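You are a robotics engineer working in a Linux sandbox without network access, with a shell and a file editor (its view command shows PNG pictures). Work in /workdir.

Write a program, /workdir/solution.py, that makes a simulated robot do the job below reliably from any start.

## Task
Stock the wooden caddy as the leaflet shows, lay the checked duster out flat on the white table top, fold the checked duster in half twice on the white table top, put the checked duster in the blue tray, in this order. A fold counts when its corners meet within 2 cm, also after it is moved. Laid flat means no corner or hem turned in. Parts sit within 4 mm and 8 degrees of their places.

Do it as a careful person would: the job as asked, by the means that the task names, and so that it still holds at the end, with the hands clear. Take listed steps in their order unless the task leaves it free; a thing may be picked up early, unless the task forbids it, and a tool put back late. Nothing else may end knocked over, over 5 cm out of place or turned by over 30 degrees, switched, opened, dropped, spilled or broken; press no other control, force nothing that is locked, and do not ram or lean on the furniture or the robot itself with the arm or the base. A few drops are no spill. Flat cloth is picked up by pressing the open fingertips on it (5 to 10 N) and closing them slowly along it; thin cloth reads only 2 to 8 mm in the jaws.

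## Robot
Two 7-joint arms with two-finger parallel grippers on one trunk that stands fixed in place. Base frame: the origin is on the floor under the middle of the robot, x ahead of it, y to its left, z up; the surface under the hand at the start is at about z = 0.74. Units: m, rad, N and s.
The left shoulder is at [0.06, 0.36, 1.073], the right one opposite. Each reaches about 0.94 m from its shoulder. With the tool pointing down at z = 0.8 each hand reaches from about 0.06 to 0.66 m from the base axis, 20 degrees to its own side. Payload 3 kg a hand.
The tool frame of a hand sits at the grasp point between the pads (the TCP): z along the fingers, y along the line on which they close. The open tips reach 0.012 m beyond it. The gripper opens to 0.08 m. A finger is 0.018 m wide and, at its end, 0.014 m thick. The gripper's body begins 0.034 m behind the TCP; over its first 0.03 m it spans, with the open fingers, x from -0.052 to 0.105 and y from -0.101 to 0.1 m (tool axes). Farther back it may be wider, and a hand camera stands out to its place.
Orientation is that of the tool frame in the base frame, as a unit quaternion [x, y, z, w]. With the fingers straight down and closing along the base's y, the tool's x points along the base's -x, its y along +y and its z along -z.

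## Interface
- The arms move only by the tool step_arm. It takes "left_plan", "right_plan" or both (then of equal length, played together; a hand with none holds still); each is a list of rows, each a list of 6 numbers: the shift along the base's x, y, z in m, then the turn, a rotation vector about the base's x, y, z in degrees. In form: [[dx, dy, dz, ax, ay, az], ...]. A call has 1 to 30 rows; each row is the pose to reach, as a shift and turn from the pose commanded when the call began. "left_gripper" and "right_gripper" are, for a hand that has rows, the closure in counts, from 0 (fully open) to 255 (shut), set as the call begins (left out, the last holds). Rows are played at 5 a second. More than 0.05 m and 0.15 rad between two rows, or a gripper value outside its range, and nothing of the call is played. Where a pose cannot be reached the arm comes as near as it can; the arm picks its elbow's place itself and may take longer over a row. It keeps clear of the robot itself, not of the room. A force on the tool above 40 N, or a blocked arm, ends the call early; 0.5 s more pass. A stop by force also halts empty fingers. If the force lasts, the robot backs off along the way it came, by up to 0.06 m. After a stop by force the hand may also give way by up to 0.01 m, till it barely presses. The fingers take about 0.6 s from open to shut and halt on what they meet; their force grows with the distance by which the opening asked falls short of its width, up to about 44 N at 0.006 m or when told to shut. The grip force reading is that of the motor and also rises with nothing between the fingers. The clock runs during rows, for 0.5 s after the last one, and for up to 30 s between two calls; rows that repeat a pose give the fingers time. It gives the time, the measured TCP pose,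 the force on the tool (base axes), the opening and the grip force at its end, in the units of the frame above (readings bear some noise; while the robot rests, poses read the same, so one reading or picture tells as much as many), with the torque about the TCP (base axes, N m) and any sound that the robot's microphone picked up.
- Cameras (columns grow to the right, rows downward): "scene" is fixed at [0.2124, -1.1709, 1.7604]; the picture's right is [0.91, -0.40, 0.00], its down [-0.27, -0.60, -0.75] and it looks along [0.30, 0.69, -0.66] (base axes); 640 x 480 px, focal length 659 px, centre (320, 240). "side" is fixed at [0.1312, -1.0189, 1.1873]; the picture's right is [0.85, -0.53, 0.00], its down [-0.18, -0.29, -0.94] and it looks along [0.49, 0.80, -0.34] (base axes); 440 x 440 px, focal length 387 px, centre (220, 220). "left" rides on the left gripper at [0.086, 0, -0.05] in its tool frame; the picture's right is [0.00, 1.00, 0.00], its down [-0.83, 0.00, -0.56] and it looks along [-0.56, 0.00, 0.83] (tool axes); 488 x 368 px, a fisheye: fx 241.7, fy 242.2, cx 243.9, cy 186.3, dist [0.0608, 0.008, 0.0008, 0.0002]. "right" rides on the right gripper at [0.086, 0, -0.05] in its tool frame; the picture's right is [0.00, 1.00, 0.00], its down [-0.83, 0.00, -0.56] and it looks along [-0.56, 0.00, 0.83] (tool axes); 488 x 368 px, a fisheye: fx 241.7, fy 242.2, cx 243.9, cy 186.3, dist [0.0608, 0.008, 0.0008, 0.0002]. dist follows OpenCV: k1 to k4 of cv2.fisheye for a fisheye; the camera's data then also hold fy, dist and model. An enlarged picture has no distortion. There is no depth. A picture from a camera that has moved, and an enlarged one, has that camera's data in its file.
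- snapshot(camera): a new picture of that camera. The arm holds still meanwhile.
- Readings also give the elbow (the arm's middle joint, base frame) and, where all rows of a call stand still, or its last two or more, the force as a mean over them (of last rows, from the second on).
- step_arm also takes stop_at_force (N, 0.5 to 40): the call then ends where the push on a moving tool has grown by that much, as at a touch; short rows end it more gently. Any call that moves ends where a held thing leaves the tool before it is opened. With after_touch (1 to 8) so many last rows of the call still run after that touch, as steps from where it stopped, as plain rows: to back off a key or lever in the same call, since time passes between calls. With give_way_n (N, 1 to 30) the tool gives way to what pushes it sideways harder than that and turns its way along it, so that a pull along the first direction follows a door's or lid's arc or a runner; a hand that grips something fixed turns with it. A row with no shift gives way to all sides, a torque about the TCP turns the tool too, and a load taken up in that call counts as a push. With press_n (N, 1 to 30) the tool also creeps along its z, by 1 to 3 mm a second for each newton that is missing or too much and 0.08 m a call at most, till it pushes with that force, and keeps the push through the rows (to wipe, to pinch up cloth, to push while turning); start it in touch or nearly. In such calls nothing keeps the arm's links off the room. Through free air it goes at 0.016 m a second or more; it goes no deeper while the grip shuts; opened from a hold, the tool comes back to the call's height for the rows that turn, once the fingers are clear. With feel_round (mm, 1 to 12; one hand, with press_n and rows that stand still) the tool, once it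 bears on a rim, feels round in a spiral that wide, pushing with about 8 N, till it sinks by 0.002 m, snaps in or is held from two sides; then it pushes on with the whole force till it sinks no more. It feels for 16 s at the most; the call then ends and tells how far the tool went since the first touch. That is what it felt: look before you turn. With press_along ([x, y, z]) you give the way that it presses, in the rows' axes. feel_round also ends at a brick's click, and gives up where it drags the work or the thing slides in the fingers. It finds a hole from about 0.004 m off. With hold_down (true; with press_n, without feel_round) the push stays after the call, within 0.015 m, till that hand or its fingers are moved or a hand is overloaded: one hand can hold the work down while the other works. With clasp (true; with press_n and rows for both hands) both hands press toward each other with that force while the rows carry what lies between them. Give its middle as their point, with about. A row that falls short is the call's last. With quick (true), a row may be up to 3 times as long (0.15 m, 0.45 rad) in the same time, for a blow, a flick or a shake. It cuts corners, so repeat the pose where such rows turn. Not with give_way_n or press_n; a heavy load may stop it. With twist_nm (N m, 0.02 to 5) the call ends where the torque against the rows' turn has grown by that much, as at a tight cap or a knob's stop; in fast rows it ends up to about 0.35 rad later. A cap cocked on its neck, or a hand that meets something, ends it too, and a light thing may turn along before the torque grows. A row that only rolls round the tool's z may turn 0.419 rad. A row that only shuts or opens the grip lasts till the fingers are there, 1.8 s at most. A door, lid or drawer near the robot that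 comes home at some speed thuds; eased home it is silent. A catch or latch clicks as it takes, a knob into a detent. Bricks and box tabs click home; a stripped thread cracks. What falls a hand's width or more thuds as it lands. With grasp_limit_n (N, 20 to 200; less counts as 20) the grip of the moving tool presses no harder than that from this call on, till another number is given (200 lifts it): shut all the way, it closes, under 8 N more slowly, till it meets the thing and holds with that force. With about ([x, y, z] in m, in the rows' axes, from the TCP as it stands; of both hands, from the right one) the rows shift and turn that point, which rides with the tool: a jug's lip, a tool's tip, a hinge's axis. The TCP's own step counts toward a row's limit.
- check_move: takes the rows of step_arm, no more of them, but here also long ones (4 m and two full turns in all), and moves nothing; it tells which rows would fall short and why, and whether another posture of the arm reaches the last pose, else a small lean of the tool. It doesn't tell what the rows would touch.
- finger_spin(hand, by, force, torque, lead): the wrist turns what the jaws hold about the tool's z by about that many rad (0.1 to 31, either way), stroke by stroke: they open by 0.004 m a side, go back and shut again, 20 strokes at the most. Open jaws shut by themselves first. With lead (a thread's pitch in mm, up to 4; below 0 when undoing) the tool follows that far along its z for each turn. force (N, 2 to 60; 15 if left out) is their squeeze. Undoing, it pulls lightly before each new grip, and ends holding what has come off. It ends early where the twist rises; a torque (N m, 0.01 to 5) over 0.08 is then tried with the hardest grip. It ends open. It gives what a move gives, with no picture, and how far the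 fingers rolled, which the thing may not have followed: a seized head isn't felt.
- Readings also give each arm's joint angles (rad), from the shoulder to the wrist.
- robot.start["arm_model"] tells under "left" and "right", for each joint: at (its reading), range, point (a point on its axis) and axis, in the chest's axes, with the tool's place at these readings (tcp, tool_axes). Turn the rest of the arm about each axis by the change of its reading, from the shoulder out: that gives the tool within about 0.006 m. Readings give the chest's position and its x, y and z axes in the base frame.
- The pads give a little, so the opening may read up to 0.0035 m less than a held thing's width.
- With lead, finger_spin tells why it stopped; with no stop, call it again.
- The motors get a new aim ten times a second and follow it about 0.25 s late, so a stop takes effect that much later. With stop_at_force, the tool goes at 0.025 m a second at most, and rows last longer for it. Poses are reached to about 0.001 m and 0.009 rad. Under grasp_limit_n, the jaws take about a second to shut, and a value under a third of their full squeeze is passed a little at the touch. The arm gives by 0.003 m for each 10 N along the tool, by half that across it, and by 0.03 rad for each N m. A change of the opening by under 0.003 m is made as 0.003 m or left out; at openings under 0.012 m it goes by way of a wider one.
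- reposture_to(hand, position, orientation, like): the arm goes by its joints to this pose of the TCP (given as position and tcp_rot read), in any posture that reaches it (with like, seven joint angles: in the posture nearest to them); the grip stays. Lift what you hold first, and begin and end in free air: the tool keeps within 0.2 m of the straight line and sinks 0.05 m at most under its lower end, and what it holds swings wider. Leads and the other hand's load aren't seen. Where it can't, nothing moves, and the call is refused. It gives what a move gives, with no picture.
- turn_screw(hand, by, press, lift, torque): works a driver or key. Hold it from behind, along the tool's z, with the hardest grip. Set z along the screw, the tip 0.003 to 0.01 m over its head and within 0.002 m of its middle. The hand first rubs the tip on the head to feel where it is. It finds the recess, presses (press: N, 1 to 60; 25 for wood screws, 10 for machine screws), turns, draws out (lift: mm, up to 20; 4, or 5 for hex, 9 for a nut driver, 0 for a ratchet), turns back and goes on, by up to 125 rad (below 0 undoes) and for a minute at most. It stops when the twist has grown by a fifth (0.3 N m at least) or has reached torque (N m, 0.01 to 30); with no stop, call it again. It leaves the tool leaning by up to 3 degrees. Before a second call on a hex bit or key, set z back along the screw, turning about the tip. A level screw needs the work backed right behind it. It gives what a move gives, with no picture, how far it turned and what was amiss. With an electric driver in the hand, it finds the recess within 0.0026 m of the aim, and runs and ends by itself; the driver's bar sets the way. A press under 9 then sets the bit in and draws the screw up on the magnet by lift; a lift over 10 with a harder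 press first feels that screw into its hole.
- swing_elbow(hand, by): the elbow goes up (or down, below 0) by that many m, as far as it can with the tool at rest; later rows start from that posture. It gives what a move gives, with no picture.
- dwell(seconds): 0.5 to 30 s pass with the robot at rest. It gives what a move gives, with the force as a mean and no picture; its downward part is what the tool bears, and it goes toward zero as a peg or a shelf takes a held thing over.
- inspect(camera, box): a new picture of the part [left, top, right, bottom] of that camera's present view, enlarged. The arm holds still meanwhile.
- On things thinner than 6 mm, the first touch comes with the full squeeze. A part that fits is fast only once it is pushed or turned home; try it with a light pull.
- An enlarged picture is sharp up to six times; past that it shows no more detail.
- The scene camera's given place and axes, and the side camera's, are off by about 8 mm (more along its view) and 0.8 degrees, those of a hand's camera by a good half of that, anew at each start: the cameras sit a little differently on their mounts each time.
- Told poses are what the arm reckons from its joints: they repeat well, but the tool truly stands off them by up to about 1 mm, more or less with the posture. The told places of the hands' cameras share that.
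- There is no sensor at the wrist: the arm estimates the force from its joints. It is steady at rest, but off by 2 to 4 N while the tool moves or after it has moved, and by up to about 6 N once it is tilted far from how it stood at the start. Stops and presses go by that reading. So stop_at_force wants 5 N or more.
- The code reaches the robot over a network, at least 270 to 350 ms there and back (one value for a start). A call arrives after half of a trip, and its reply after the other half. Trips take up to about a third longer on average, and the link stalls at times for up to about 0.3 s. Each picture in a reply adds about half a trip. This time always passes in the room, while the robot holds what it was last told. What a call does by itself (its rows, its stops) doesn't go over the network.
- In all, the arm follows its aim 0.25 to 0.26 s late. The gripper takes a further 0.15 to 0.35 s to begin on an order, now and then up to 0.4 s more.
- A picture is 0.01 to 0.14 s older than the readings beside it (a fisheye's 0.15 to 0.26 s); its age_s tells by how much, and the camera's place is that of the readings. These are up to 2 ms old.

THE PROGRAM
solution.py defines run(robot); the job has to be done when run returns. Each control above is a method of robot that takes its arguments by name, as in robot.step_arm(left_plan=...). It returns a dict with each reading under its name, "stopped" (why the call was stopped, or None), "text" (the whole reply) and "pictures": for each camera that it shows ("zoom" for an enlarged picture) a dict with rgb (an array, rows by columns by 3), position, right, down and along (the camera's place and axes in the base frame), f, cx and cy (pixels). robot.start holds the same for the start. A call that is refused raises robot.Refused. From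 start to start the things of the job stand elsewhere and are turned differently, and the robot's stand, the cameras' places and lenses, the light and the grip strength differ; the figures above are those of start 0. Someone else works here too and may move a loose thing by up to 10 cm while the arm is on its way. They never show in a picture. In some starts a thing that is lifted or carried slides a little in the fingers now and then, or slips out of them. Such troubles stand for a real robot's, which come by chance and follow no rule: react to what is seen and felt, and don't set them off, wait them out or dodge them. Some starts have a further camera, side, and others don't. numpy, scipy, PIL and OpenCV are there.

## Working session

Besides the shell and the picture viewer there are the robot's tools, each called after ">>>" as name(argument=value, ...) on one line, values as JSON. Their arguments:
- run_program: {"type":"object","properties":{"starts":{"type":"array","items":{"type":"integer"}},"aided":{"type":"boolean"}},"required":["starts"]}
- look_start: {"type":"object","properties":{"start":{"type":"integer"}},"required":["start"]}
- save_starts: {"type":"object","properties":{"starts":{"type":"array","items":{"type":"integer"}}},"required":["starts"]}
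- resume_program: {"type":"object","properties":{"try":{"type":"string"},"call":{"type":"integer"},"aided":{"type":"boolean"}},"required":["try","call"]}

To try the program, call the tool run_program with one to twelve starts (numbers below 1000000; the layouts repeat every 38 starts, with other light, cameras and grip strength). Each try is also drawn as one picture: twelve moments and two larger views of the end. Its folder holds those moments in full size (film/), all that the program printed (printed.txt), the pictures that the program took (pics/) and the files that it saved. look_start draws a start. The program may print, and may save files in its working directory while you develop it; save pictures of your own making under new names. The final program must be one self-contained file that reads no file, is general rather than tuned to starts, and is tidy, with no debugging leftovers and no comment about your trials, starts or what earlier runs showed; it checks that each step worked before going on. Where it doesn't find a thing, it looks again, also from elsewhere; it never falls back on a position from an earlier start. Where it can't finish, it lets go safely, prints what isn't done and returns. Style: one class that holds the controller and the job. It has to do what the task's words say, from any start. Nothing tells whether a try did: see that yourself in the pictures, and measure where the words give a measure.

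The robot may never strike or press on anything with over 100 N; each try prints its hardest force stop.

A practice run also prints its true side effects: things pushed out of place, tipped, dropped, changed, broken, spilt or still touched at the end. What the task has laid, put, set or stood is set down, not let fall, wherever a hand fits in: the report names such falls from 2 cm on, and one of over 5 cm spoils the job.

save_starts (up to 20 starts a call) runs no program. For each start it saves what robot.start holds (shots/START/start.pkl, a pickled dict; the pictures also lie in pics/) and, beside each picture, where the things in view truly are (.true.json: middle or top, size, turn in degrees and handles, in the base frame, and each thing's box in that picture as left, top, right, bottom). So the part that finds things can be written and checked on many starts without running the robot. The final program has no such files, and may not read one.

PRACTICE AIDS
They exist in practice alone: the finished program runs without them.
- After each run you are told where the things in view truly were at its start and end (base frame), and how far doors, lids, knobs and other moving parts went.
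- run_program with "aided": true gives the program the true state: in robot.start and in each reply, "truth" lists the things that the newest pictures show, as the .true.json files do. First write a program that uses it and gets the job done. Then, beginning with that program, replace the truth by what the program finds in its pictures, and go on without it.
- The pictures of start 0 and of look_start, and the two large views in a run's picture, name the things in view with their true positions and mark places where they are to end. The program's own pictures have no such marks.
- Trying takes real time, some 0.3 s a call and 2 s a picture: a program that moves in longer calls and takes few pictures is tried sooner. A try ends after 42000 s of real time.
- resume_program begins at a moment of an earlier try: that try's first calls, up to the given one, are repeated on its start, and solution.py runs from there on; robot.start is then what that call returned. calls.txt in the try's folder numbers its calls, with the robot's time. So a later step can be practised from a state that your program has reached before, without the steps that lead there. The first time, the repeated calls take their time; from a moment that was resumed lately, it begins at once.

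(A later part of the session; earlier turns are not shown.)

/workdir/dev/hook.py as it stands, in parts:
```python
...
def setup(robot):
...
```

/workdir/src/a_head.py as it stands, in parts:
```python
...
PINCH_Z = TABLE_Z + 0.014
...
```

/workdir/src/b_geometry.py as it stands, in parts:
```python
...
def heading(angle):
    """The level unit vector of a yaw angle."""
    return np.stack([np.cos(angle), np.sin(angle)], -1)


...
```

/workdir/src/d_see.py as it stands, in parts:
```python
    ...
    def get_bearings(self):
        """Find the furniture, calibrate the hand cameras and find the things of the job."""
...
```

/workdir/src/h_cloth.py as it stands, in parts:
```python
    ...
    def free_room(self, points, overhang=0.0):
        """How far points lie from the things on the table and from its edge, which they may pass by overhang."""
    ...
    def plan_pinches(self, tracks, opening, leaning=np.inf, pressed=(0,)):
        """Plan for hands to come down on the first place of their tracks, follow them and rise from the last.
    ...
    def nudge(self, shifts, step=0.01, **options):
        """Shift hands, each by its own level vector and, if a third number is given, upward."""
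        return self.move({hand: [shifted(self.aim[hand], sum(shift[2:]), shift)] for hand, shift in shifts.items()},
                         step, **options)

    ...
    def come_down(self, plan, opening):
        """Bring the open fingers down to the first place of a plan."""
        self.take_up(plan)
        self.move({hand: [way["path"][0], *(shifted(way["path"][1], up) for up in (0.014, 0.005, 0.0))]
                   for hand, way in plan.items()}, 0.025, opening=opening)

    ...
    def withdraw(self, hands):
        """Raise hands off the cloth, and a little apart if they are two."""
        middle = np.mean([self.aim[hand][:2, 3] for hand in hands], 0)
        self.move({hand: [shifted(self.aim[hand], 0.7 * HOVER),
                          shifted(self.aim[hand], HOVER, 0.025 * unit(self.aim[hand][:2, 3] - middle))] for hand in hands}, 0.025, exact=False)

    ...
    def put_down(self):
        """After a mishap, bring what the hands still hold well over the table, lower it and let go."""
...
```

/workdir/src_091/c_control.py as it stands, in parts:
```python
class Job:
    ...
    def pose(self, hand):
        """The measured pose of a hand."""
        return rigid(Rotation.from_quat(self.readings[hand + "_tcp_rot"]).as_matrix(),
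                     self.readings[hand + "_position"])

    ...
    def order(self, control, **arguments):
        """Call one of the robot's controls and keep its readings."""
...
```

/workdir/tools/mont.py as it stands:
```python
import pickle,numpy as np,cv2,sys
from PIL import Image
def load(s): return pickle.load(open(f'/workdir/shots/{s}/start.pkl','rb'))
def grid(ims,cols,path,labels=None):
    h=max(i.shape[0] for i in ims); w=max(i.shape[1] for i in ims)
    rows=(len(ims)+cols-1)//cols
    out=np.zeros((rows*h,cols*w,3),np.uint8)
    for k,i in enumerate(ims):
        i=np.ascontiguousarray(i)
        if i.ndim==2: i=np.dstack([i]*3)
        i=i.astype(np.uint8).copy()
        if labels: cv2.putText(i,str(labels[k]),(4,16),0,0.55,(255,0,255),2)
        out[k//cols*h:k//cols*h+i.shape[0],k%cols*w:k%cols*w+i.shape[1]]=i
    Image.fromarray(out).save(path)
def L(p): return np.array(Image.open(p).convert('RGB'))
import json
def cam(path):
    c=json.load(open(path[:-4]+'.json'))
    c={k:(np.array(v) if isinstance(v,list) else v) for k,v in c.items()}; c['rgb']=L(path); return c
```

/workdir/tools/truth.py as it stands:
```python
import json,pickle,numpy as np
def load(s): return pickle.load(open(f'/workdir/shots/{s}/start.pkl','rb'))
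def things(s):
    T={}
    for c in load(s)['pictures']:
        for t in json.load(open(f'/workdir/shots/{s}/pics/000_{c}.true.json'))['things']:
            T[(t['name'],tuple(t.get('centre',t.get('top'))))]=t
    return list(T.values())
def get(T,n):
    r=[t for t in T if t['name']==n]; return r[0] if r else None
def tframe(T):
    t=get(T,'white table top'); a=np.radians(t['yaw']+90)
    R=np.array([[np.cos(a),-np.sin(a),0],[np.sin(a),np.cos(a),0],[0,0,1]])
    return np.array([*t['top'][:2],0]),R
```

```bash
cd /workdir && grep -h "passed its limit" runs/094*/log.txt | sed 's/.*#/#/' | cut -c1-330; cat tools/spikes.py; sed -n '/^#403 /,/^#409 /p' runs/094_start175/log.txt | cut -c1-250
```

```text
#407 951.6/1813 step  l n11 p[0.4849, -0.1145, 0.7541] f[0.6, -2.5, 2.8] w0.0201 r n11 p[0.4479, -0.4391, 0.7546] f[0.5, -0.2, 1.1] w0.0205  press_n stopped in row 4 (right hand): the force on the tool passed its limit at 52 N (the readings are from after the stop); the commanded pose is now the measured one
#421 980.9/1842 step  l n11 p[0.4964, -0.1159, 0.7542] f[-0.3, -3.1, 1.3] w0.0201 r n11 p[0.4568, -0.4383, 0.7525] f[-0.4, 0.3, 0.4] w0.0205  press_n stopped in row 3 (right hand): the force on the tool passed its limit at 82 N (the readings are from after the stop); the commanded pose is now the measured one
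#436 1011.3/1872 step  l n11 p[0.5029, -0.1145, 0.7541] f[0.7, -2.1, 1.4] w0.0201 r n11 p[0.4736, -0.3871, 0.7521] f[-2.4, 0.2, 8.2] w0.0205  press_n stopped in row 3 (right hand): the force on the tool passed its limit at 71 N (the readings are from after the stop); the commanded pose is now the measured one
#450 1040.9/1902 step  l n11 p[0.5142, -0.1055, 0.7543] f[-0.8, -1.3, 2.3] w0.0201 r n11 p[0.4852, -0.3521, 0.7524] f[-0.6, 1.8, -0.9] w0.0205  press_n stopped in row 2 (right hand): the force on the tool passed its limit at 104 N (the readings are from after the stop); the commanded pose is now the measured one
#474 1038.9/1611 step  l n5 p[0.4686, -0.1116, 0.754] f[-0.8, -2.0, 1.0] w0.0796 r n5 p[0.4537, -0.3236, 0.7537] f[1.4, -1.1, 0.8] w0.0799  press_n stopped in row 5 (right hand): the force on the tool passed its limit at 55 N (the readings are from after the stop); the commanded pose is now the measured one
#368 835.2/1389 step  l n5 p[0.458, -0.0382, 0.754] f[-3.0, -1.1, 1.6] w0.0801 r n5 p[0.433, -0.2498, 0.7537] f[-1.8, 1.3, 4.5] w0.0796  press_n stopped in row 5 (right hand): the force on the tool passed its limit at 46 N (the readings are from after the stop); the commanded pose is now the measured one
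#369 837.8/1396 step  l n7 p[0.4187, -0.0133, 0.7537] f[-2.1, -1.0, -1.0] w0.0801 r n7 p[0.3979, -0.2254, 0.754] f[-0.6, 2.3, 1.3] w0.0799  press_n stopped in row 7 (right hand): the force on the tool passed its limit at 63 N (the readings are from after the stop); the commanded pose is now the measured one
#383 868.5/1430 step  l n5 p[0.4219, -0.0133, 0.7539] f[-3.9, -0.7, 0.4] w0.0801 r n5 p[0.4016, -0.2256, 0.7541] f[-1.2, 0.4, 0.9] w0.0799  press_n stopped in row 5 (right hand): the force on the tool passed its limit at 56 N (the readings are from after the stop); the commanded pose is now the measured one
#252 501.2/696 step  l n1 p[0.5932, -0.0808, 0.7549] f[-0.4, -1.2, 2.2] w0.0224 r n1 p[0.7017, -0.3995, 0.7522] f[-0.9, -0.1, 1.2] w0.0031  press_n stopped in row 1 (right hand): the force on the tool passed its limit at 40 N (the readings are from after the stop); the commanded pose is now the measured one
import sys,re,glob,numpy as np
rows=[]
for f in sorted(sum((glob.glob(a+'/log.txt') for a in sys.argv[1:]),[])):
    for l in open(f):
        if not l.startswith('#') or ' step ' not in l or 'press_n' not in l: continue
        H=re.findall(r'([lr]) n(\d+) p(\[.*?\]) f(\[.*?\]) w(\S+)',l)
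        m=re.search(r'\((l|r)\w+ hand\): the force on the tool passed its limit at (\d+)',l)
        for h,n,p,fo,w in H:
            p=np.array(eval(p)); d=np.hypot(*(p[:2]-[0.06,0.36 if h=='l' else -0.36]))
            if p[2]<0.77: rows.append((h,d,int(m[2]) if m and m[1]==h else 0,len(H),f.split('/')[1].replace('_start','s')+l.split()[0],p[2]))
for h in 'lr':
  for n in (1,2):
    for lo,hi in ((0,.3),(.3,.33),(.33,.36),(.36,.4),(.4,.45),(.45,.5),(.5,.6),(.6,1)):
        R=[r for r in rows if r[0]==h and lo<=r[1]<hi and r[3]==n]
        if R: print(h,n,lo,len(R),[(r[2],r[4],float(r[5])) for r in R if r[2]][:9])
#403 942.9/1796 step  l n6 p[0.4645, -0.1108, 0.7618] f[-0.4, -2.1, 0.6] w0.0201 r n6 p[0.4273, -0.4361, 0.7622] f[-0.5, 2.1, 0.8] w0.0205  
#404 945.7/1801 step  l n9 p[0.4647, -0.1112, 0.7542] f[0.5, -2.2, 1.4] w0.0201  stop_at_force stopped in row 9 (left hand): the force on the tool changed by as much as was asked; the commanded pose now lies on the row's line, as far along as the too
#405 948.2/1806 step  r n9 p[0.4278, -0.4359, 0.7548] f[-0.4, 2.6, 2.2] w0.0205  stop_at_force stopped in row 8 (right hand): the force on the tool changed by as much as was asked; the commanded pose now lies on the row's line, as far along as the to
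#406 950.1/1809 step  l n5 p[0.4659, -0.1121, 0.754] f[-0.7, -1.9, 7.2] w0.0201 r n5 p[0.428, -0.4359, 0.7551] f[0.5, 1.4, 2.6] w0.0205  press_n 
  MOVED checked duster [0.348, -0.256, 0.726] [0.362, -0.255, 0.731] None None tilt None
#407 951.6/1813 step  l n11 p[0.4849, -0.1145, 0.7541] f[0.6, -2.5, 2.8] w0.0201 r n11 p[0.4479, -0.4391, 0.7546] f[0.5, -0.2, 1.1] w0.0205  press_n stopped in row 4 (right hand): the force on the tool passed its limit at 52 N (the readings are from 
#408 953.1/1816 step  l n3 p[0.4844, -0.1141, 0.763] f[0.2, -1.4, -0.1] w0.0201 r n3 p[0.4477, -0.439, 0.7625] f[0.2, 0.8, 1.1] w0.0205  
#409 955.0/1818 step  l n5 p[0.4874, -0.0895, 0.8422] f[0.7, -1.7, -0.5] w0.0201 r n5 p[0.4449, -0.4642, 0.8427] f[0.3, 1.1, -0.7] w0.0205  
```

```bash
cd /workdir && python3 tools/spikes.py "runs/08*" "runs/09*" | cut -c1-420; ls runs/094_start175 | head -50 | tr '\n' ' '; grep -n "^45[01]\|^ *45[01]" runs/094_start175/calls.txt | cut -c1-600
```

```text
l 1 0.45 21 []
l 1 0.5 15 []
l 1 0.6 86 []
l 2 0.36 14 []
l 2 0.4 38 []
l 2 0.45 94 []
l 2 0.5 394 []
l 2 0.6 1116 []
r 1 0.4 2 []
r 1 0.45 22 []
r 1 0.5 44 []
r 1 0.6 70 []
r 2 0.36 26 [(52, '094s175#407', 0.7546), (55, '094s181#474', 0.7537), (46, '094s183#368', 0.7537), (63, '094s183#369', 0.754), (56, '094s183#383', 0.7541)]
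r 2 0.4 116 [(64, '091s148#20', 0.7533), (82, '094s175#421', 0.7525), (71, '094s175#436', 0.7521), (104, '094s175#450', 0.7524)]
r 2 0.45 243 [(40, '080s33#557', 0.7519), (40, '080s33#558', 0.7522), (55, '082s112#187', 0.7523)]
r 2 0.5 483 [(40, '080s27#247', 0.7522), (40, '081s39#240', 0.7535), (40, '082s112#77', 0.7522), (40, '082s112#123', 0.7523), (40, '082s112#154', 0.7523)]
r 2 0.6 788 [(40, '081s37#322', 0.7523), (40, '094s185#252', 0.7522)]
calls.txt dust01.pkl dust02.pkl dust03.pkl dust04.pkl dust05.pkl dust06.pkl dust07.pkl dust08.pkl dust09.pkl dust10.pkl dust11.pkl dust12.pkl dust13.pkl dust14.pkl dust15.pkl dust16.pkl dust17.pkl dust18.pkl dust19.pkl dust20.pkl dust21.pkl dust22.pkl dust23.pkl dust24.pkl dust25.pkl dust26.pkl dust27.pkl dust28.pkl film film.png log.txt pics printed.txt solution.py state.pkl stocked.pkl 450:450 1040.9 s step_arm
451:451 1042.4 s step_arm
```

```bash
cd /workdir && cat > tools/spikes2.py <<'EOF'
import sys,re,glob,numpy as np
rows=[]
for f in sorted(sum((glob.glob(a+'/log.txt') for a in sys.argv[1:]),[])):
    for l in open(f):
        if not l.startswith('#') or ' step ' not in l or 'press_n' not in l or 'stopped' in l: continue
        H=re.findall(r'([lr]) n(\d+) p(\[.*?\]) f(\[.*?\]) w(\S+)',l)
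        for h,n,p,fo,w in H:
            p=np.array(eval(p)); d=np.hypot(*(p[:2]-[0.06,0.36 if h=='l' else -0.36]))
            if p[2]<0.757 and n=='5': rows.append((h,d,len(H),p[2],eval(fo)[2]))
for h in 'lr':
  for n in (1,2):
    for lo,hi in ((0,.4),(.4,.45),(.45,.5),(.5,.6),(.6,.7),(.7,1)):
        R=np.array([r[3:] for r in rows if r[0]==h and lo<=r[1]<hi and r[2]==n])
        if len(R): print(h,n,lo,len(R),'z',np.percentile(R[:,0],[0,25,50,75,100]).round(4),'f',np.percentile(R[:,1],[0,25,50,75,100]).round(1))
EOF
python3 tools/spikes2.py "runs/094*"; for s in 183:364:370 181:471:475; do IFS=: read a b c <<<$s; sed -n "/^#$b /,/^#$c /p" runs/094_start$a/log.txt | cut -c1-170; done
```

```text
l 1 0.45 2 z [0.7549 0.7551 0.7552 0.7554 0.7556] f [7.3 7.5 7.7 7.9 8.1]
l 1 0.5 4 z [0.7544 0.7546 0.7552 0.7557 0.7561] f [6.4 6.8 7.5 8.1 8.3]
l 1 0.6 7 z [0.7542 0.7553 0.7557 0.7558 0.7564] f [7.7 8.  8.6 8.9 9. ]
l 1 0.7 7 z [0.7529 0.7552 0.7557 0.7558 0.7562] f [ 7.5  7.9  8.1  8.8 10.3]
l 2 0 7 z [0.7554 0.7555 0.7558 0.7558 0.756 ] f [ 2.5  4.   5.  11.6 27.7]
l 2 0.4 1 z [0.7542 0.7542 0.7542 0.7542 0.7542] f [8.2 8.2 8.2 8.2 8.2]
l 2 0.45 6 z [0.7538 0.7545 0.755  0.7553 0.7556] f [7.5 7.5 7.6 7.7 8.2]
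l 2 0.5 32 z [0.7533 0.7541 0.7543 0.755  0.7567] f [ 3.5  7.3  7.6  8.6 12.6]
l 2 0.6 45 z [0.7525 0.7537 0.7541 0.7552 0.7567] f [ 6.   7.3  8.   8.3 12.1]
l 2 0.7 28 z [0.7531 0.7538 0.7542 0.7553 0.7568] f [6.7 7.5 8.  8.3 9.2]
r 1 0.45 2 z [0.7542 0.7543 0.7544 0.7545 0.7546] f [5.2 5.7 6.2 6.8 7.3]
r 1 0.5 5 z [0.7537 0.7545 0.7554 0.7558 0.756 ] f [7.5 8.  8.1 8.2 8.3]
r 1 0.6 2 z [0.7535 0.7542 0.7548 0.7554 0.7561] f [7.1 7.2 7.4 7.6 7.7]
r 1 0.7 5 z [0.7533 0.7548 0.7555 0.7567 0.7569] f [6.2 7.3 7.4 7.5 8.5]
r 2 0 12 z [0.7534 0.754  0.7544 0.7549 0.7568] f [ 1.1  2.4  3.8  6.1 28. ]
r 2 0.4 19 z [0.7519 0.7536 0.7537 0.754  0.755 ] f [ 1.8  5.6  7.3  8.2 20.3]
r 2 0.45 16 z [0.7533 0.7535 0.7541 0.7549 0.7568] f [4.7 6.8 7.5 8.  9.4]
r 2 0.5 44 z [0.7524 0.7536 0.7539 0.7548 0.7566] f [ 4.9  7.2  7.8  8.2 12.1]
r 2 0.6 23 z [0.7522 0.7536 0.7543 0.7553 0.7569] f [ 6.5  7.4  7.7  8.3 12.2]
r 2 0.7 7 z [0.7534 0.7535 0.7549 0.7555 0.7563] f [7.1 7.8 8.2 8.5 8.7]
#364 824.5/1369 repo  r n0 p[0.4318, -0.2491, 0.8431] f[0.8, 0.7, -0.2] w0.0205 dq 0.10 
#365 827.4/1371 step  l n6 p[0.4579, -0.0369, 0.7634] f[-3.0, 1.0, 2.3] w0.0801 r n6 p[0.4328, -0.2495, 0.763] f[-0.9, 0.8, 1.1] w0.0799  
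#366 830.3/1376 step  l n9 p[0.4577, -0.0374, 0.7539] f[-2.9, -2.2, 1.6] w0.0801  stop_at_force stopped in row 9 (left hand): the force on the tool changed by as much as 
#367 832.9/1382 step  r n9 p[0.4322, -0.2499, 0.7537] f[-1.8, 1.3, 2.1] w0.0799  stop_at_force stopped in row 9 (right hand): the force on the tool changed by as much as 
#368 835.2/1389 step  l n5 p[0.458, -0.0382, 0.754] f[-3.0, -1.1, 1.6] w0.0801 r n5 p[0.433, -0.2498, 0.7537] f[-1.8, 1.3, 4.5] w0.0796  press_n stopped in row 5 (right h
  MOVED checked duster [0.539, -0.158, 0.741] [0.503, -0.132, 0.742] None None tilt None
#369 837.8/1396 step  l n7 p[0.4187, -0.0133, 0.7537] f[-2.1, -1.0, -1.0] w0.0801 r n7 p[0.3979, -0.2254, 0.754] f[-0.6, 2.3, 1.3] w0.0799  press_n stopped in row 7 (righ
#370 839.7/1400 step  l n3 p[0.4189, -0.0133, 0.7628] f[-0.9, -1.2, -1.5] w0.0801 r n3 p[0.3979, -0.2254, 0.7628] f[-1.1, 0.3, 0.7] w0.0799  
#471 1031.6/1591 step  l n6 p[0.4685, -0.1109, 0.7631] f[-0.2, -0.2, 1.6] w0.0796 r n6 p[0.4527, -0.3239, 0.7626] f[0.2, 0.3, 1.1] w0.0799  
#472 1034.5/1596 step  l n9 p[0.4685, -0.1111, 0.7539] f[-2.5, -0.6, 3.6] w0.0796  stop_at_force stopped in row 9 (left hand): the force on the tool changed by as much as
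#473 1037.2/1605 step  r n9 p[0.453, -0.3241, 0.7537] f[1.4, 1.1, 1.3] w0.0799  stop_at_force stopped in row 9 (right hand): the force on the tool changed by as much as w
#474 1038.9/1611 step  l n5 p[0.4686, -0.1116, 0.754] f[-0.8, -2.0, 1.0] w0.0796 r n5 p[0.4537, -0.3236, 0.7537] f[1.4, -1.1, 0.8] w0.0799  press_n stopped in row 5 (righ
#475 1040.3/1616 step  l n3 p[0.4668, -0.1099, 0.7538] f[0.7, -1.6, 7.4] w0.0796 r n3 p[0.4529, -0.3229, 0.7535] f[2.5, -1.0, 9.9] w0.0799  press_n 
```

```bash
cd /workdir && cat > tools/stages.py <<'EOF'
import sys,glob,pickle,numpy as np
L=lambda v:np.linalg.norm(v,axis=-1)
for d in sorted(sum((glob.glob(a) for a in sys.argv[1:]),[])):
    out=[];last=None
    for f in sorted(glob.glob(d+'/dust*.pkl')):
        p=pickle.load(open(f,'rb')); t=p['truth']
        if not t: continue
        D=np.array(t['own_corners']); adj=L(D-np.roll(D,-1,0))*1000; sp=L(D[:,None]-D).max()*1000
        s=np.sort(adj)
        if sp<70: txt='Q %s z%s =%d'%(np.round(adj).astype(int).tolist(),np.round((D[:,2]-.74)*1000).astype(int).tolist(),sp)
        elif s[1]<45 and s[2]>280: txt='H %d %d'%(s[0],s[1])
        else: continue
        if txt!=last: out.append(f[-6:-4]+':'+txt.replace(', ',' '))
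        last=txt
    if out: print(d.split('/')[-1],' | '.join(out))
EOF
python3 tools/stages.py "runs/094*"
```

```text
094_start160 10:H 3 18 | 11:H 3 19 | 12:Q [10 13 9 3] z[1 7 5 2] =13 | 13:Q [10 13 9 3] z[1 7 5 2] =12 | 15:Q [31 12 25 8] z[5 9 8 10] =33
094_start168 14:H 6 7 | 15:H 5 6 | 16:Q [10 3 16 21] z[4 3 1 14] =20 | 17:Q [11 3 15 20] z[4 3 1 13] =19 | 19:Q [9 11 18 18] z[8 7 5 16] =21
094_start180 09:H 2 8 | 10:H 2 7 | 11:Q [3 2 12 13] z[4 3 1 10] =12 | 12:Q [2 3 10 11] z[4 3 1 9] =11 | 14:Q [3 1 18 19] z[8 6 5 13] =18 | 15:Q [2 3 16 17] z[8 7 5 12] =16
094_start181 17:H 3 6 | 18:H 3 5 | 19:H 3 7 | 20:Q [11 13 10 2] z[6 6 10 5] =12 | 21:Q [10 12 11 1] z[6 6 9 5] =12 | 23:Q [4 18 19 4] z[10 10 12 9] =19 | 24:Q [5 18 19 5] z[10 10 11 9] =19
094_start183 12:H 10 14 | 13:H 10 15 | 14:H 7 16 | 15:H 7 15 | 16:Q [29 24 11 5] z[1 12 15 6] =29 | 17:Q [28 23 11 5] z[1 11 14 6] =28 | 19:Q [32 32 9 3] z[6 12 14 9] =32 | 20:Q [31 31 9 2] z[6 12 14 8] =31
094_start185 10:H 4 13 | 11:H 3 13 | 12:H 4 12 | 13:Q [12 6 3 15] z[9 1 3 6] =14 | 14:Q [11 6 4 14] z[8 1 3 6] =14 | 16:Q [18 5 4 20] z[13 5 7 10] =20
094_start189 09:H 3 7 | 10:H 4 6 | 12:H 6 7 | 13:H 6 6 | 14:Q [8 6 6 8] z[7 1 2 7] =10 | 15:Q [8 7 5 8] z[7 1 2 6] =10 | 17:Q [33 27 12 15] z[10 5 7 12] =32 | 30:Q [33 31 14 20] z[25 1 30 42] =42 | 31:Q [40 40 31 15] z[3 1 2 3] =40
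```

```bash
cd /workdir && cat tools/seq.py; cat tools/zs.py; cat tools/lib.py
```

```text
# seq.py cols size run k... : top views at one scale, with the pinches that followed
exec(open('/workdir/tools/lib.py').read())
import re,os
cols,size=int(sys.argv[1]),int(sys.argv[2]); ims=[]; R=float(os.environ.get('R',0.28))
for a in sys.argv[3:]:
    if not a.isdigit(): r='/workdir/runs/'+a; log=open(r+'/log.txt').read(); continue
    d=undump(r+'/dust%02d.pkl'%int(a)); O=d['outline']; c=(O.min(0)+O.max(0))/2; st=2*R/size
    im=topshow(sample(d['views'][-1],level_grid(c,R,st,TABLE_Z+0.003))*1.2); n=len(im)
    px=lambda p:tuple(np.int32(np.round((n-1)/2-(np.array(p)[1::-1]-c[::-1])/st)).tolist())
    if d['truth']:
        for k,p in enumerate(d['truth']['own_corners']): cv2.circle(im,px(p),3,(0,255,0) if k%2 else (0,160,255),-1)
    seg=log.split('  DUSTER %d '%int(a))[1].split('  DUSTER')[0]
    for l in [l for l in seg.split('\n') if 'press_n' in l][:1]:
        for p in re.findall(r' p(\[.*?\])',l): cv2.circle(im,px(eval(p)),6,(0,0,255),2)
    cv2.putText(im,r.split('start')[1]+'.'+a+' '+' '.join(re.findall(r'taut (\S+)',seg)+re.findall(r'  act (\S+)',seg)),(2,14),0,0.5,(255,0,255),2); ims.append(cv2.resize(im,(size,size)))
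montage(ims,cols,'/workdir/view/a.png')
# zs.py size cols [skip]: all zoom pictures of the last run
exec(open('/workdir/tools/lib.py').read())
import os
r=os.environ.get('R') or sorted(glob.glob('/workdir/runs/*'))[-1]; s=int(sys.argv[1])
F=sorted(glob.glob(r+'/pics/*zoom*.png'),key=lambda f:int(f.split('/')[-1].split('_')[0]))[int(sys.argv[3]) if len(sys.argv)>3 else 0::int(sys.argv[4]) if len(sys.argv)>4 else 1]
montage([cv2.resize(L(f),(s,s),interpolation=cv2.INTER_AREA) for f in F],int(sys.argv[2]),'/workdir/view/a.png')
import sys,glob,types,pickle,time; sys.path.insert(0,'/workdir/tools')
import numpy as np, cv2
import truth as TR
from mont import grid as montage, L
np.set_printoptions(precision=4,suppress=True,linewidth=170)
exec(''.join(open(f).read() for f in sorted(glob.glob('/workdir/src/[a-y]_*.py'))))
def job(s):
    return Job(types.SimpleNamespace(start=TR.load(s)))
def start_views(j): return [j.view_of(p,c) for c,p in j.robot.start['pictures'].items()]
def u8(im): return np.nan_to_num(im).clip(0,255).astype(np.uint8)
def topshow(im): return np.ascontiguousarray(u8(im).swapaxes(0,1)[::-1,::-1])
def unpack(x):
    if isinstance(x,dict): return {k:(v.astype(np.float32) if k in('image','whole') else unpack(v)) for k,v in x.items()}
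    if isinstance(x,(list,tuple)): return [unpack(v) for v in x]
    return x
def undump(p): return unpack(pickle.load(open(p,'rb')))
class Fake:
    """kinematic stand-in for the robot"""
    class Refused(Exception): pass
    def __init__(s,n): s.start=TR.load(n); s.job=None; s.n=0
    def put(s,h,q):
        T=s.job.flange(h,q[None])[0]; return {h+'_position':T[:3,3],h+'_tcp_rot':Rotation.from_matrix(T[:3,:3]).as_quat(),h+'_joint angles':q,'stopped':None,'text':''}
    def reposture_to(s,hand,like,**k): s.n+=1; return s.put(hand,np.array(like))
    def snapshot(s,camera): return {'pictures':{camera:s.start['pictures'][camera]}}
    def step_arm(s,**a):
        r={}
        for h in HANDS:
            if h+'_plan' in a:
                q=s.job.joints(h)[None]; T=s.job.aim[h]
                for row in a[h+'_plan']:
                    q,ok=s.job.solve(h,q,rigid(Rotation.from_rotvec(row[3:],degrees=True).as_matrix()@T[:3,:3],T[:3,3]+row[:3])[None],3)
                r.update(s.put(h,q[0]))
                if h+'_gripper' in a: r[h+'_gripper_width']=max(0.003,0.08*(1-a[h+'_gripper']/255))
        return r
def fake(n):
    r=Fake(n); r.job=Job(r); return r.job

def recal(j,S,more=()):
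    for h in HANDS:
        V,c=S[h]; j.mount[h]=np.eye(4)
        for v in V: j.remount(v)
        j.fit_mount(h,V,j.track_features(V,c))
    for v in [*S['survey'],*more]: j.remount(v)

def truth_job(s):
    j=fake(s); T=TR.things(s); V=start_views(j)
    def pl(n):
        t=TR.get(T,n); return np.array([*t.get('centre',t.get('top'))[:2],np.radians(t['yaw']+90)])
    j.table=pl('white table top'); j.tray=pl('tray'); j.find_leaflet(V)
    for h in HANDS: j.park(h)
    j.caddy=pl('wooden caddy')
    for t in T:
        for sh in (SPOOL,POT,ROLL):
            if sh.name in t['name']: j.loose.append(Part(t['name'].split()[0],sh,at_height(t['centre'],TABLE_Z)))
    j.T=T
    return j
exec(open('/workdir/dev/hook.py').read())
def pic_view(j,f):
    import json
    p=json.load(open(f[:-4]+'.json')); p['rgb']=L(f); cam=f.split('_')[-1][:-4]
    if cam in HANDS:
        told=rigid(np.transpose([p[a] for a in ('right','down','along')]),p['position']); s=j.robot.start; q=s['pictures'][cam]
        t0=rigid(np.transpose([q[a] for a in ('right','down','along')]),q['position']); T=told@np.linalg.inv(t0)@rigid(Rotation.from_quat(s[cam+'_tcp_rot']).as_matrix(),s[cam+'_position'])
        j.readings[cam+'_position']=T[:3,3]; j.readings[cam+'_tcp_rot']=Rotation.from_matrix(T[:3,:3]).as_quat()
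        j.readings[cam+'_joint angles']=j.trace(cam,T[None,None],np.zeros(1))[0][0,0]; j.readings[OTHER[cam]+'_joint angles']=j.rest[OTHER[cam]]
    return j.view_of(p,cam)
def run_job(r,name='state'):
    j=fake(int(r.split('start')[-1])%38); d=pickle.load(open(r+'/%s.pkl'%name,'rb')); restore(j,d.get('state',d)); return j
```

```bash
cd /workdir && R=0.16 python3 tools/seq.py 4 340 094_start160 14 15 094_start168 18 19 094_start185 15 16 094_start189 16 17 094_start180 13 14 094_start181 22 23
```

```text
(no output)
```

View /workdir/view/a.png

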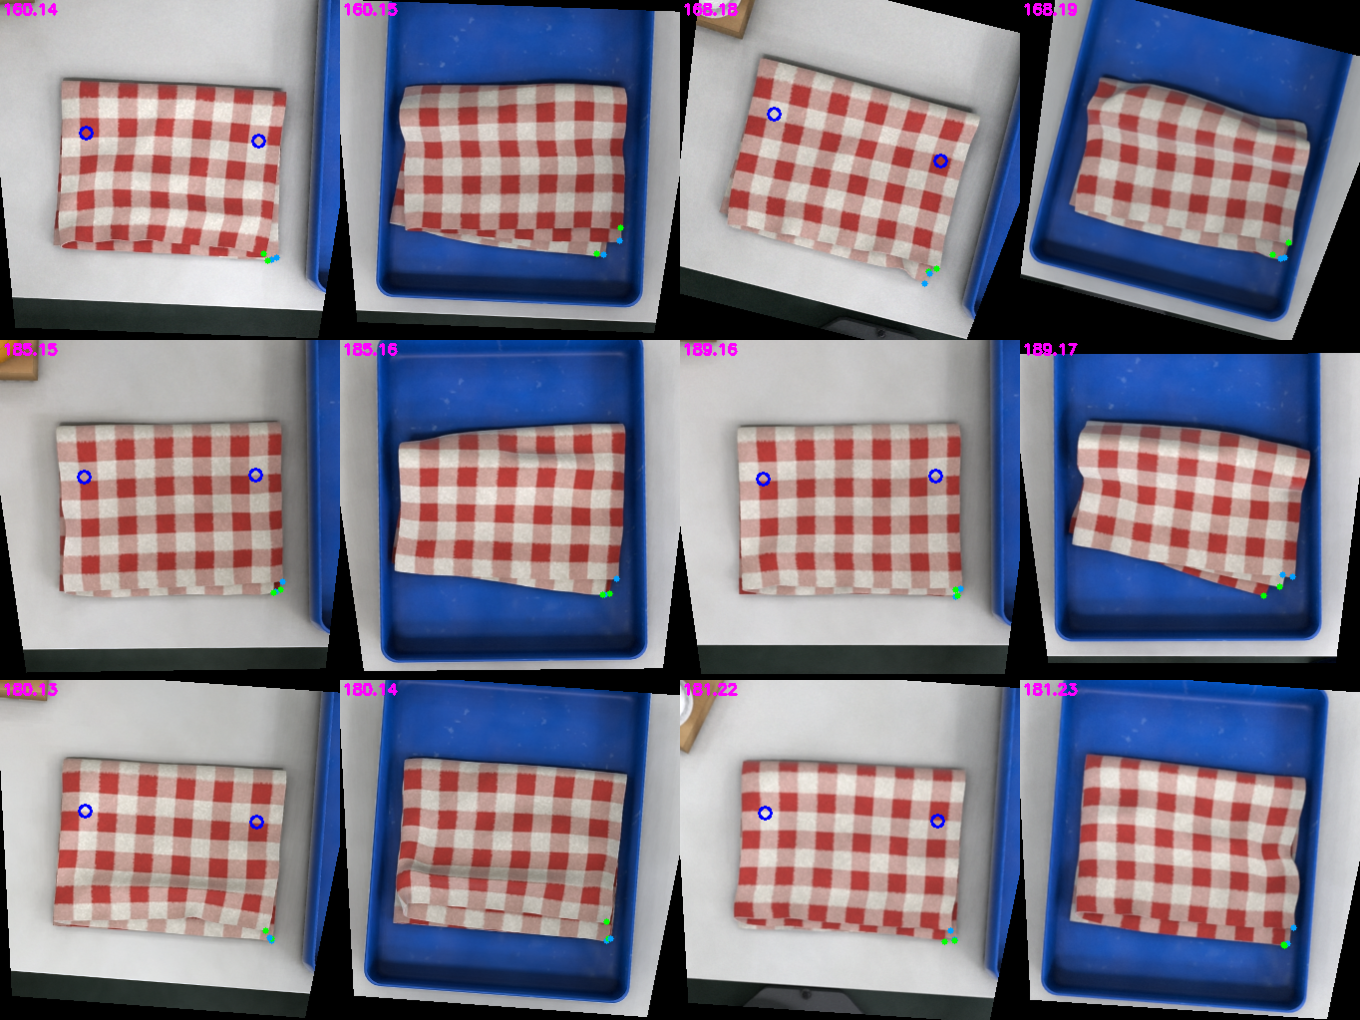

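```bash
cd /workdir && cp -r src src_094 && cat src/d_see.py | sed -n '1,252p' | grep -n "def " ; cat tools/build.sh; grep -n "def get_bearings" -A22 src/*.py | cut -d- -f3- | head -40
cat > dev/p1.py <<'EOF'
def run(robot):
    global PRESS_REACH
    PRESS_REACH=0.2
    job=setup(robot); job.get_bearings()
    F=lambda h:np.round(job.readings[h+'_contact_force'],1).tolist()
    for hand,reaches in (('right',(0.33,0.39,0.46,0.56,0.7)),('left',(0.4,0.5))):
      for reach in reaches:
        S=job.arms[hand]['points'][0,:2]; A=np.arange(-1.2,1.2,0.03); P=S+reach*heading(A)
        room=np.minimum(job.free_room(P,0.02),job.free_room(S+(reach+0.06)*heading(A),0.02)); k=room.argmax()
        if room[k]<0.035: print('X no room',hand,reach,room[k]); continue
        plan=job.plan_pinches({hand:np.array([[*P[k],A[k],PINCH_Z+0.008],[*P[k]+0.06*heading(A[k]),A[k],PINCH_Z+0.008]])},0.02,pressed=(0,1))
        if not plan: print('X no plan',hand,reach); continue
        try:
            job.come_down(plan,0.02); f0=F(hand)
            job.nudge({hand:(0,0,-0.014)},0.0015,stop_at_force=5); out=[(f0[2]),(F(hand)[2],job.pose(hand)[2,3])]
            for i in range(6):
                job.nudge({hand:(0,0,-0.001)},settle=2); out.append((F(hand)[2],job.pose(hand)[2,3]))
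                if F(hand)[2]>9: break
            print('X',hand,reach,*[np.round(o,4).tolist() for o in out])
            out=[]
            for d in (0.03,0.03,-0.06,0):
                job.nudge({hand:d*heading(A[k])},0.012); out.append(F(hand))
            job.order('dwell',seconds=3); out.append(F(hand))
            print('X   slide',*out)
            job.withdraw(plan)
        except RuntimeError as e: print('X',e); job.put_down()
EOF
tools/build.sh dev/hook.py dev/p1.py
```

```text
3:    def view_of(self, picture, camera):
31:    def remount(self, view):
36:    def look(self, camera):
40:    def enlarge(self, view, point, reach):
47:    def viewpoints(self, hand, target, height, yaw=None, slant=0.3):
59:    def look_at(self, target, height, hands=HANDS, margin=0.025, **how):
71:    def track_features(views, centre):
98:    def fit_mount(self, hand, views, pixels):
102:        def misses(change):
117:    def calibrate(self, hand, centre):
140:    def fit_outline(views, feature, corners, places, step, finest=0.005):
150:        def contrast(places, blur):
158:    def find_table(self, views, finest):
177:    def leaflet_card():
182:    def find_leaflet(self, views):
189:    def find_tray(self, views):
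199:    def on_table(self, depths, widths, yaws):
203:    def busiest_spot(self, hand, views):
218:    def survey(self, offset=0.0):
224:    def take_stock(self, views):
235:    def get_bearings(self):
#!/bin/bash
cd /workdir; cat src/[a-y]_*.py "$@" > solution.py; python3 -c "import ast;ast.parse(open('solution.py').read())"
src/d_see.py:235:    def get_bearings(self):
        """Find the furniture, calibrate the hand cameras and find the things of the job."""
        views = [self.view_of(picture, camera) for camera, picture in self.robot.start["pictures"].items()]
        if not self.find_table(views, 0.02):
            raise RuntimeError("the table was not found")
        for hand in HANDS:
            self.park(hand)
        self.gains.clear()
        for hand in HANDS:
            self.calibrate(hand, self.busiest_spot(hand, [view for view in views if view["camera"] in HANDS]))
        for offset in (0.0, 0.05, -0.05):
            overview = self.saved["survey"] = self.survey(offset)
            self.find_table(overview, 0.004)
            self.find_leaflet(overview + [self.look("scene")])
            with suppress(RuntimeError):
                self.take_stock(overview)
                return
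        raise RuntimeError("the tray or the caddy was not found")
```

>>> run_program(starts=[183,175])

```text
start 183: the program ran to its end; ended at 216 s after 114 calls; force stops 8, the hardest at 109 N; side effects: none; picture: runs/095_start183/film.png
truly, at the start (base frame, m): wooden caddy middle [0.656, 0.221, 0.78], turned -89.0 degrees; white sleeving spool middle [0.529, 0.233, 0.762], turned 47.0 degrees; red sleeving spool middle [0.466, 0.352, 0.762], turned 154.0 degrees; yellow sleeving spool middle [0.58, -0.039, 0.762], turned -110.0 degrees; green sleeving spool middle [0.426, 0.237, 0.762], turned -36.0 degrees; blue terminal pot middle [0.612, 0.44, 0.764], turned -14.0 degrees; red terminal pot middle [0.386, 0.163, 0.764], turned 37.0 degrees; yellow terminal pot middle [0.466, 0.528, 0.764], turned -24.0 degrees; amber tape roll middle [0.541, 0.494, 0.749], turned -8.0 degrees; amber tape roll middle [0.688, 0.467, 0.749], turned 96.0 degrees; amber tape roll middle [0.777, 0.474, 0.749], turned 157.0 degrees; checked duster middle [0.552, -0.142, 0.773], its own corners [[0.427, -0.084, 0.741], [0.53, -0.147, 0.741], [0.635, -0.197, 0.741], [0.543, -0.17, 0.741]], 14% lying open; white table top top [0.656, -0.132, 0.74], turned -95.0 degrees; tray top [0.491, -0.487, 0.744], turned -104.0 degrees
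truly, at the end (base frame, m): wooden caddy middle [0.656, 0.221, 0.78], turned -89.0 degrees; white sleeving spool middle [0.529, 0.233, 0.762], turned 47.0 degrees; red sleeving spool middle [0.466, 0.352, 0.762], turned 154.0 degrees; yellow sleeving spool middle [0.58, -0.039, 0.762], turned -110.0 degrees; green sleeving spool middle [0.426, 0.237, 0.762], turned -36.0 degrees; blue terminal pot middle [0.612, 0.44, 0.764], turned -14.0 degrees; red terminal pot middle [0.387, 0.163, 0.764], turned 37.0 degrees; yellow terminal pot middle [0.466, 0.528, 0.764], turned -24.0 degrees; amber tape roll middle [0.541, 0.494, 0.749], turned -8.0 degrees; amber tape roll middle [0.688, 0.467, 0.749], turned 96.0 degrees; amber tape roll middle [0.777, 0.474, 0.749], turned 157.0 degrees; checked duster middle [0.546, -0.112, 0.767], its own corners [[0.415, -0.076, 0.742], [0.531, -0.145, 0.741], [0.635, -0.199, 0.741], [0.521, -0.155, 0.741]], 18% lying open; white table top top [0.656, -0.132, 0.74], turned -95.0 degrees; tray top [0.491, -0.487, 0.744], turned -104.0 degrees; blue tray middle [0.491, -0.487, 0.757], turned -104.0 degrees; caddy leaflet middle [0.905, 0.186, 0.873], turned -91.0 degrees

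start 175: the program ran to its end; ended at 187 s after 98 calls; force stops 5, the hardest at 127 N; side effects: none; picture: runs/095_start175/film.png
truly, at the start (base frame, m): wooden caddy middle [0.681, 0.187, 0.78], turned 78.0 degrees; white sleeving spool middle [0.525, -0.052, 0.762], turned 163.0 degrees; red sleeving spool middle [0.483, 0.314, 0.762], turned 28.0 degrees; yellow sleeving spool middle [0.409, 0.045, 0.762], turned 73.0 degrees; green sleeving spool middle [0.527, 0.501, 0.762], turned 160.0 degrees; blue terminal pot middle [0.427, 0.181, 0.764], turned -21.0 degrees; red terminal pot middle [0.532, 0.025, 0.764], turned 123.0 degrees; yellow terminal pot middle [0.603, 0.436, 0.764], turned 53.0 degrees; amber tape roll middle [0.436, 0.447, 0.749], turned -86.0 degrees; amber tape roll middle [0.729, 0.46, 0.749], turned 176.0 degrees; amber tape roll middle [0.404, 0.358, 0.749], turned 58.0 degrees; checked duster middle [0.612, -0.214, 0.765], its own corners [[0.499, -0.144, 0.745], [0.589, -0.208, 0.741], [0.748, -0.229, 0.742], [0.554, -0.255, 0.747]], 17% lying open; white table top top [0.641, -0.15, 0.74], turned -97.0 degrees; tray top [0.452, -0.569, 0.744], turned -72.0 degrees
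truly, at the end (base frame, m): wooden caddy middle [0.681, 0.187, 0.78], turned 78.0 degrees; white sleeving spool middle [0.525, -0.052, 0.762], turned 163.0 degrees; red sleeving spool middle [0.483, 0.314, 0.762], turned 28.0 degrees; yellow sleeving spool middle [0.409, 0.045, 0.762], turned 73.0 degrees; green sleeving spool middle [0.527, 0.501, 0.762], turned 160.0 degrees; blue terminal pot middle [0.433, 0.178, 0.764], turned -21.0 degrees; red terminal pot middle [0.532, 0.025, 0.764], turned 123.0 degrees; yellow terminal pot middle [0.603, 0.436, 0.764], turned 53.0 degrees; amber tape roll middle [0.436, 0.447, 0.749], turned -86.0 degrees; amber tape roll middle [0.729, 0.46, 0.749], turned 176.0 degrees; amber tape roll middle [0.404, 0.358, 0.749], turned 58.0 degrees; checked duster middle [0.612, -0.214, 0.765], its own corners [[0.505, -0.142, 0.744], [0.589, -0.208, 0.741], [0.748, -0.229, 0.742], [0.555, -0.256, 0.746]], 18% lying open; white table top top [0.641, -0.15, 0.74], turned -97.0 degrees; tray top [0.452, -0.569, 0.744], turned -72.0 degrees; blue tray middle [0.452, -0.569, 0.757], turned -72.0 degrees
```

```bash
cd /workdir && for s in 183 175; do grep "^X\|passed its" runs/095_start$s/log.txt | sed 's/the force on the tool passed its limit//; s/(the readings.*//' | cut -c1-200; done
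```

```text
X right 0.33 0.7 [0.5, 0.7525] [3.3, 0.7524] [6.5, 0.7524] [9.6, 0.7524]
#49 91.4/66 step  r n3 p[0.3793, -0.2511, 0.7524] f[-0.9, 0.0, 4.7] w0.0202  stopped in row 3 (right hand):  at 109 N 
X stopped in row 3 (right hand):  at 109 N 
X right 0.39 0.5 [2.1, 0.7524] [3.6, 0.7523] [6.4, 0.7523] [9.1, 0.7523]
#58 109.3/75 step  r n3 p[0.3273, -0.6583, 0.7524] f[-1.4, 0.5, 8.2] w0.0202  stopped in row 3 (right hand):  at 103 N 
X stopped in row 3 (right hand):  at 103 N 
X right 0.46 1.1 [1.6, 0.7522] [3.6, 0.7522] [6.2, 0.7522] [8.7, 0.7522] [11.2, 0.7522]
#68 126.6/85 step  r n3 p[0.3904, -0.6866, 0.7522] f[-0.7, -0.8, 3.4] w0.0202  stopped in row 2 (right hand):  at 91 N 
X stopped in row 2 (right hand):  at 91 N 
#69 127.9/86 step  r n1 p[0.3901, -0.6866, 0.7523] f[-0.7, -0.3, 1.0] w0.0422  stopped in row 1 (right hand):  at 40 N 
X right 0.56 0.4 [1.4, 0.7523] [4.0, 0.7522] [6.4, 0.7522] [9.0, 0.7522] [11.3, 0.7522]
#79 148.5/125 step  r n3 p[0.4487, 0.048, 0.7522] f[-0.2, 0.0, 1.5] w0.0202  stopped in row 2 (right hand):  at 74 N 
X stopped in row 2 (right hand):  at 74 N 
X right 0.7 0.9 [0.3, 0.7524] [2.7, 0.7523] [4.8, 0.7523] [6.7, 0.7523] [8.6, 0.7523] [10.5, 0.7523]
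#91 171.1/142 step  r n3 p[0.7614, -0.2963, 0.7524] f[-2.3, -0.5, 3.2] w0.02  stopped in row 2 (right hand):  at 40 N 
X stopped in row 2 (right hand):  at 40 N 
X left 0.4 1.4 [2.2, 0.7538] [4.6, 0.7535] [6.7, 0.7531] [6.7, 0.7531] [9.3, 0.7529]
#102 193.2/154 step  l n3 p[0.3707, 0.088, 0.7525] f[-1.4, -0.1, 2.7] w0.02  stopped in row 3 (left hand):  at 63 N 
X stopped in row 3 (left hand):  at 63 N 
X left 0.5 1.4 [1.1, 0.7522] [3.8, 0.7522] [6.5, 0.7522] [8.8, 0.7522] [11.3, 0.7522]
#112 211.6/165 step  l n3 p[0.4754, 0.0762, 0.7523] f[-2.6, -0.4, 0.3] w0.0202  stopped in row 2 (left hand):  at 48 N 
X stopped in row 2 (left hand):  at 48 N 
X right 0.33 0.4 [0.9, 0.7524] [3.1, 0.7524] [6.5, 0.7523] [9.6, 0.7523]
#49 88.8/64 step  r n3 p[0.3934, -0.3197, 0.753] f[1.7, 2.0, 0.8] w0.0198  stopped in row 2 (right hand):  at 90 N 
X stopped in row 2 (right hand):  at 90 N 
X right 0.39 0.1 [0.3, 0.752] [3.0, 0.752] [5.7, 0.752] [8.6, 0.752] [11.5, 0.752]
#60 110.3/76 step  r n3 p[0.3731, -0.1172, 0.7522] f[0.5, 1.6, 0.6] w0.0198  stopped in row 2 (right hand):  at 127 N 
X stopped in row 2 (right hand):  at 127 N 
X no plan right 0.46
X no plan right 0.56
X right 0.7 -0.1 [-0.5, 0.7519] [2.1, 0.7519] [3.9, 0.7519] [6.0, 0.7519] [7.8, 0.7519] [9.6, 0.7519]
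#72 137.2/99 step  r n3 p[0.7496, -0.5069, 0.7521] f[-0.9, 2.0, -0.2] w0.0198  stopped in row 3 (right hand):  at 40 N 
X stopped in row 3 (right hand):  at 40 N 
X left 0.4 0.6 [1.2, 0.7538] [2.4, 0.7537] [4.4, 0.7535] [7.5, 0.753] [6.8, 0.753] [10.0, 0.7529]
#85 164.1/116 step  l n3 p[0.4522, 0.2511, 0.753] f[0.5, 0.0, 0.8] w0.0205  stopped in row 3 (left hand):  at 40 N 
X stopped in row 3 (left hand):  at 40 N 
X left 0.5 1.2 [0.6, 0.7524] [3.5, 0.7524] [6.0, 0.7523] [8.6, 0.7523] [11.3, 0.7523]
#96 183.9/127 step  l n3 p[0.3603, -0.0425, 0.7525] f[1.2, -0.3, 0.1] w0.0205  stopped in row 2 (left hand):  at 48 N 
X stopped in row 2 (left hand):  at 48 N 
```

```bash
cd /workdir && R=0.28 python3 tools/seq.py 4 340 094_start175 12 13 14 15 094_start178 14 16 24 26
```

```text
(no output)
```

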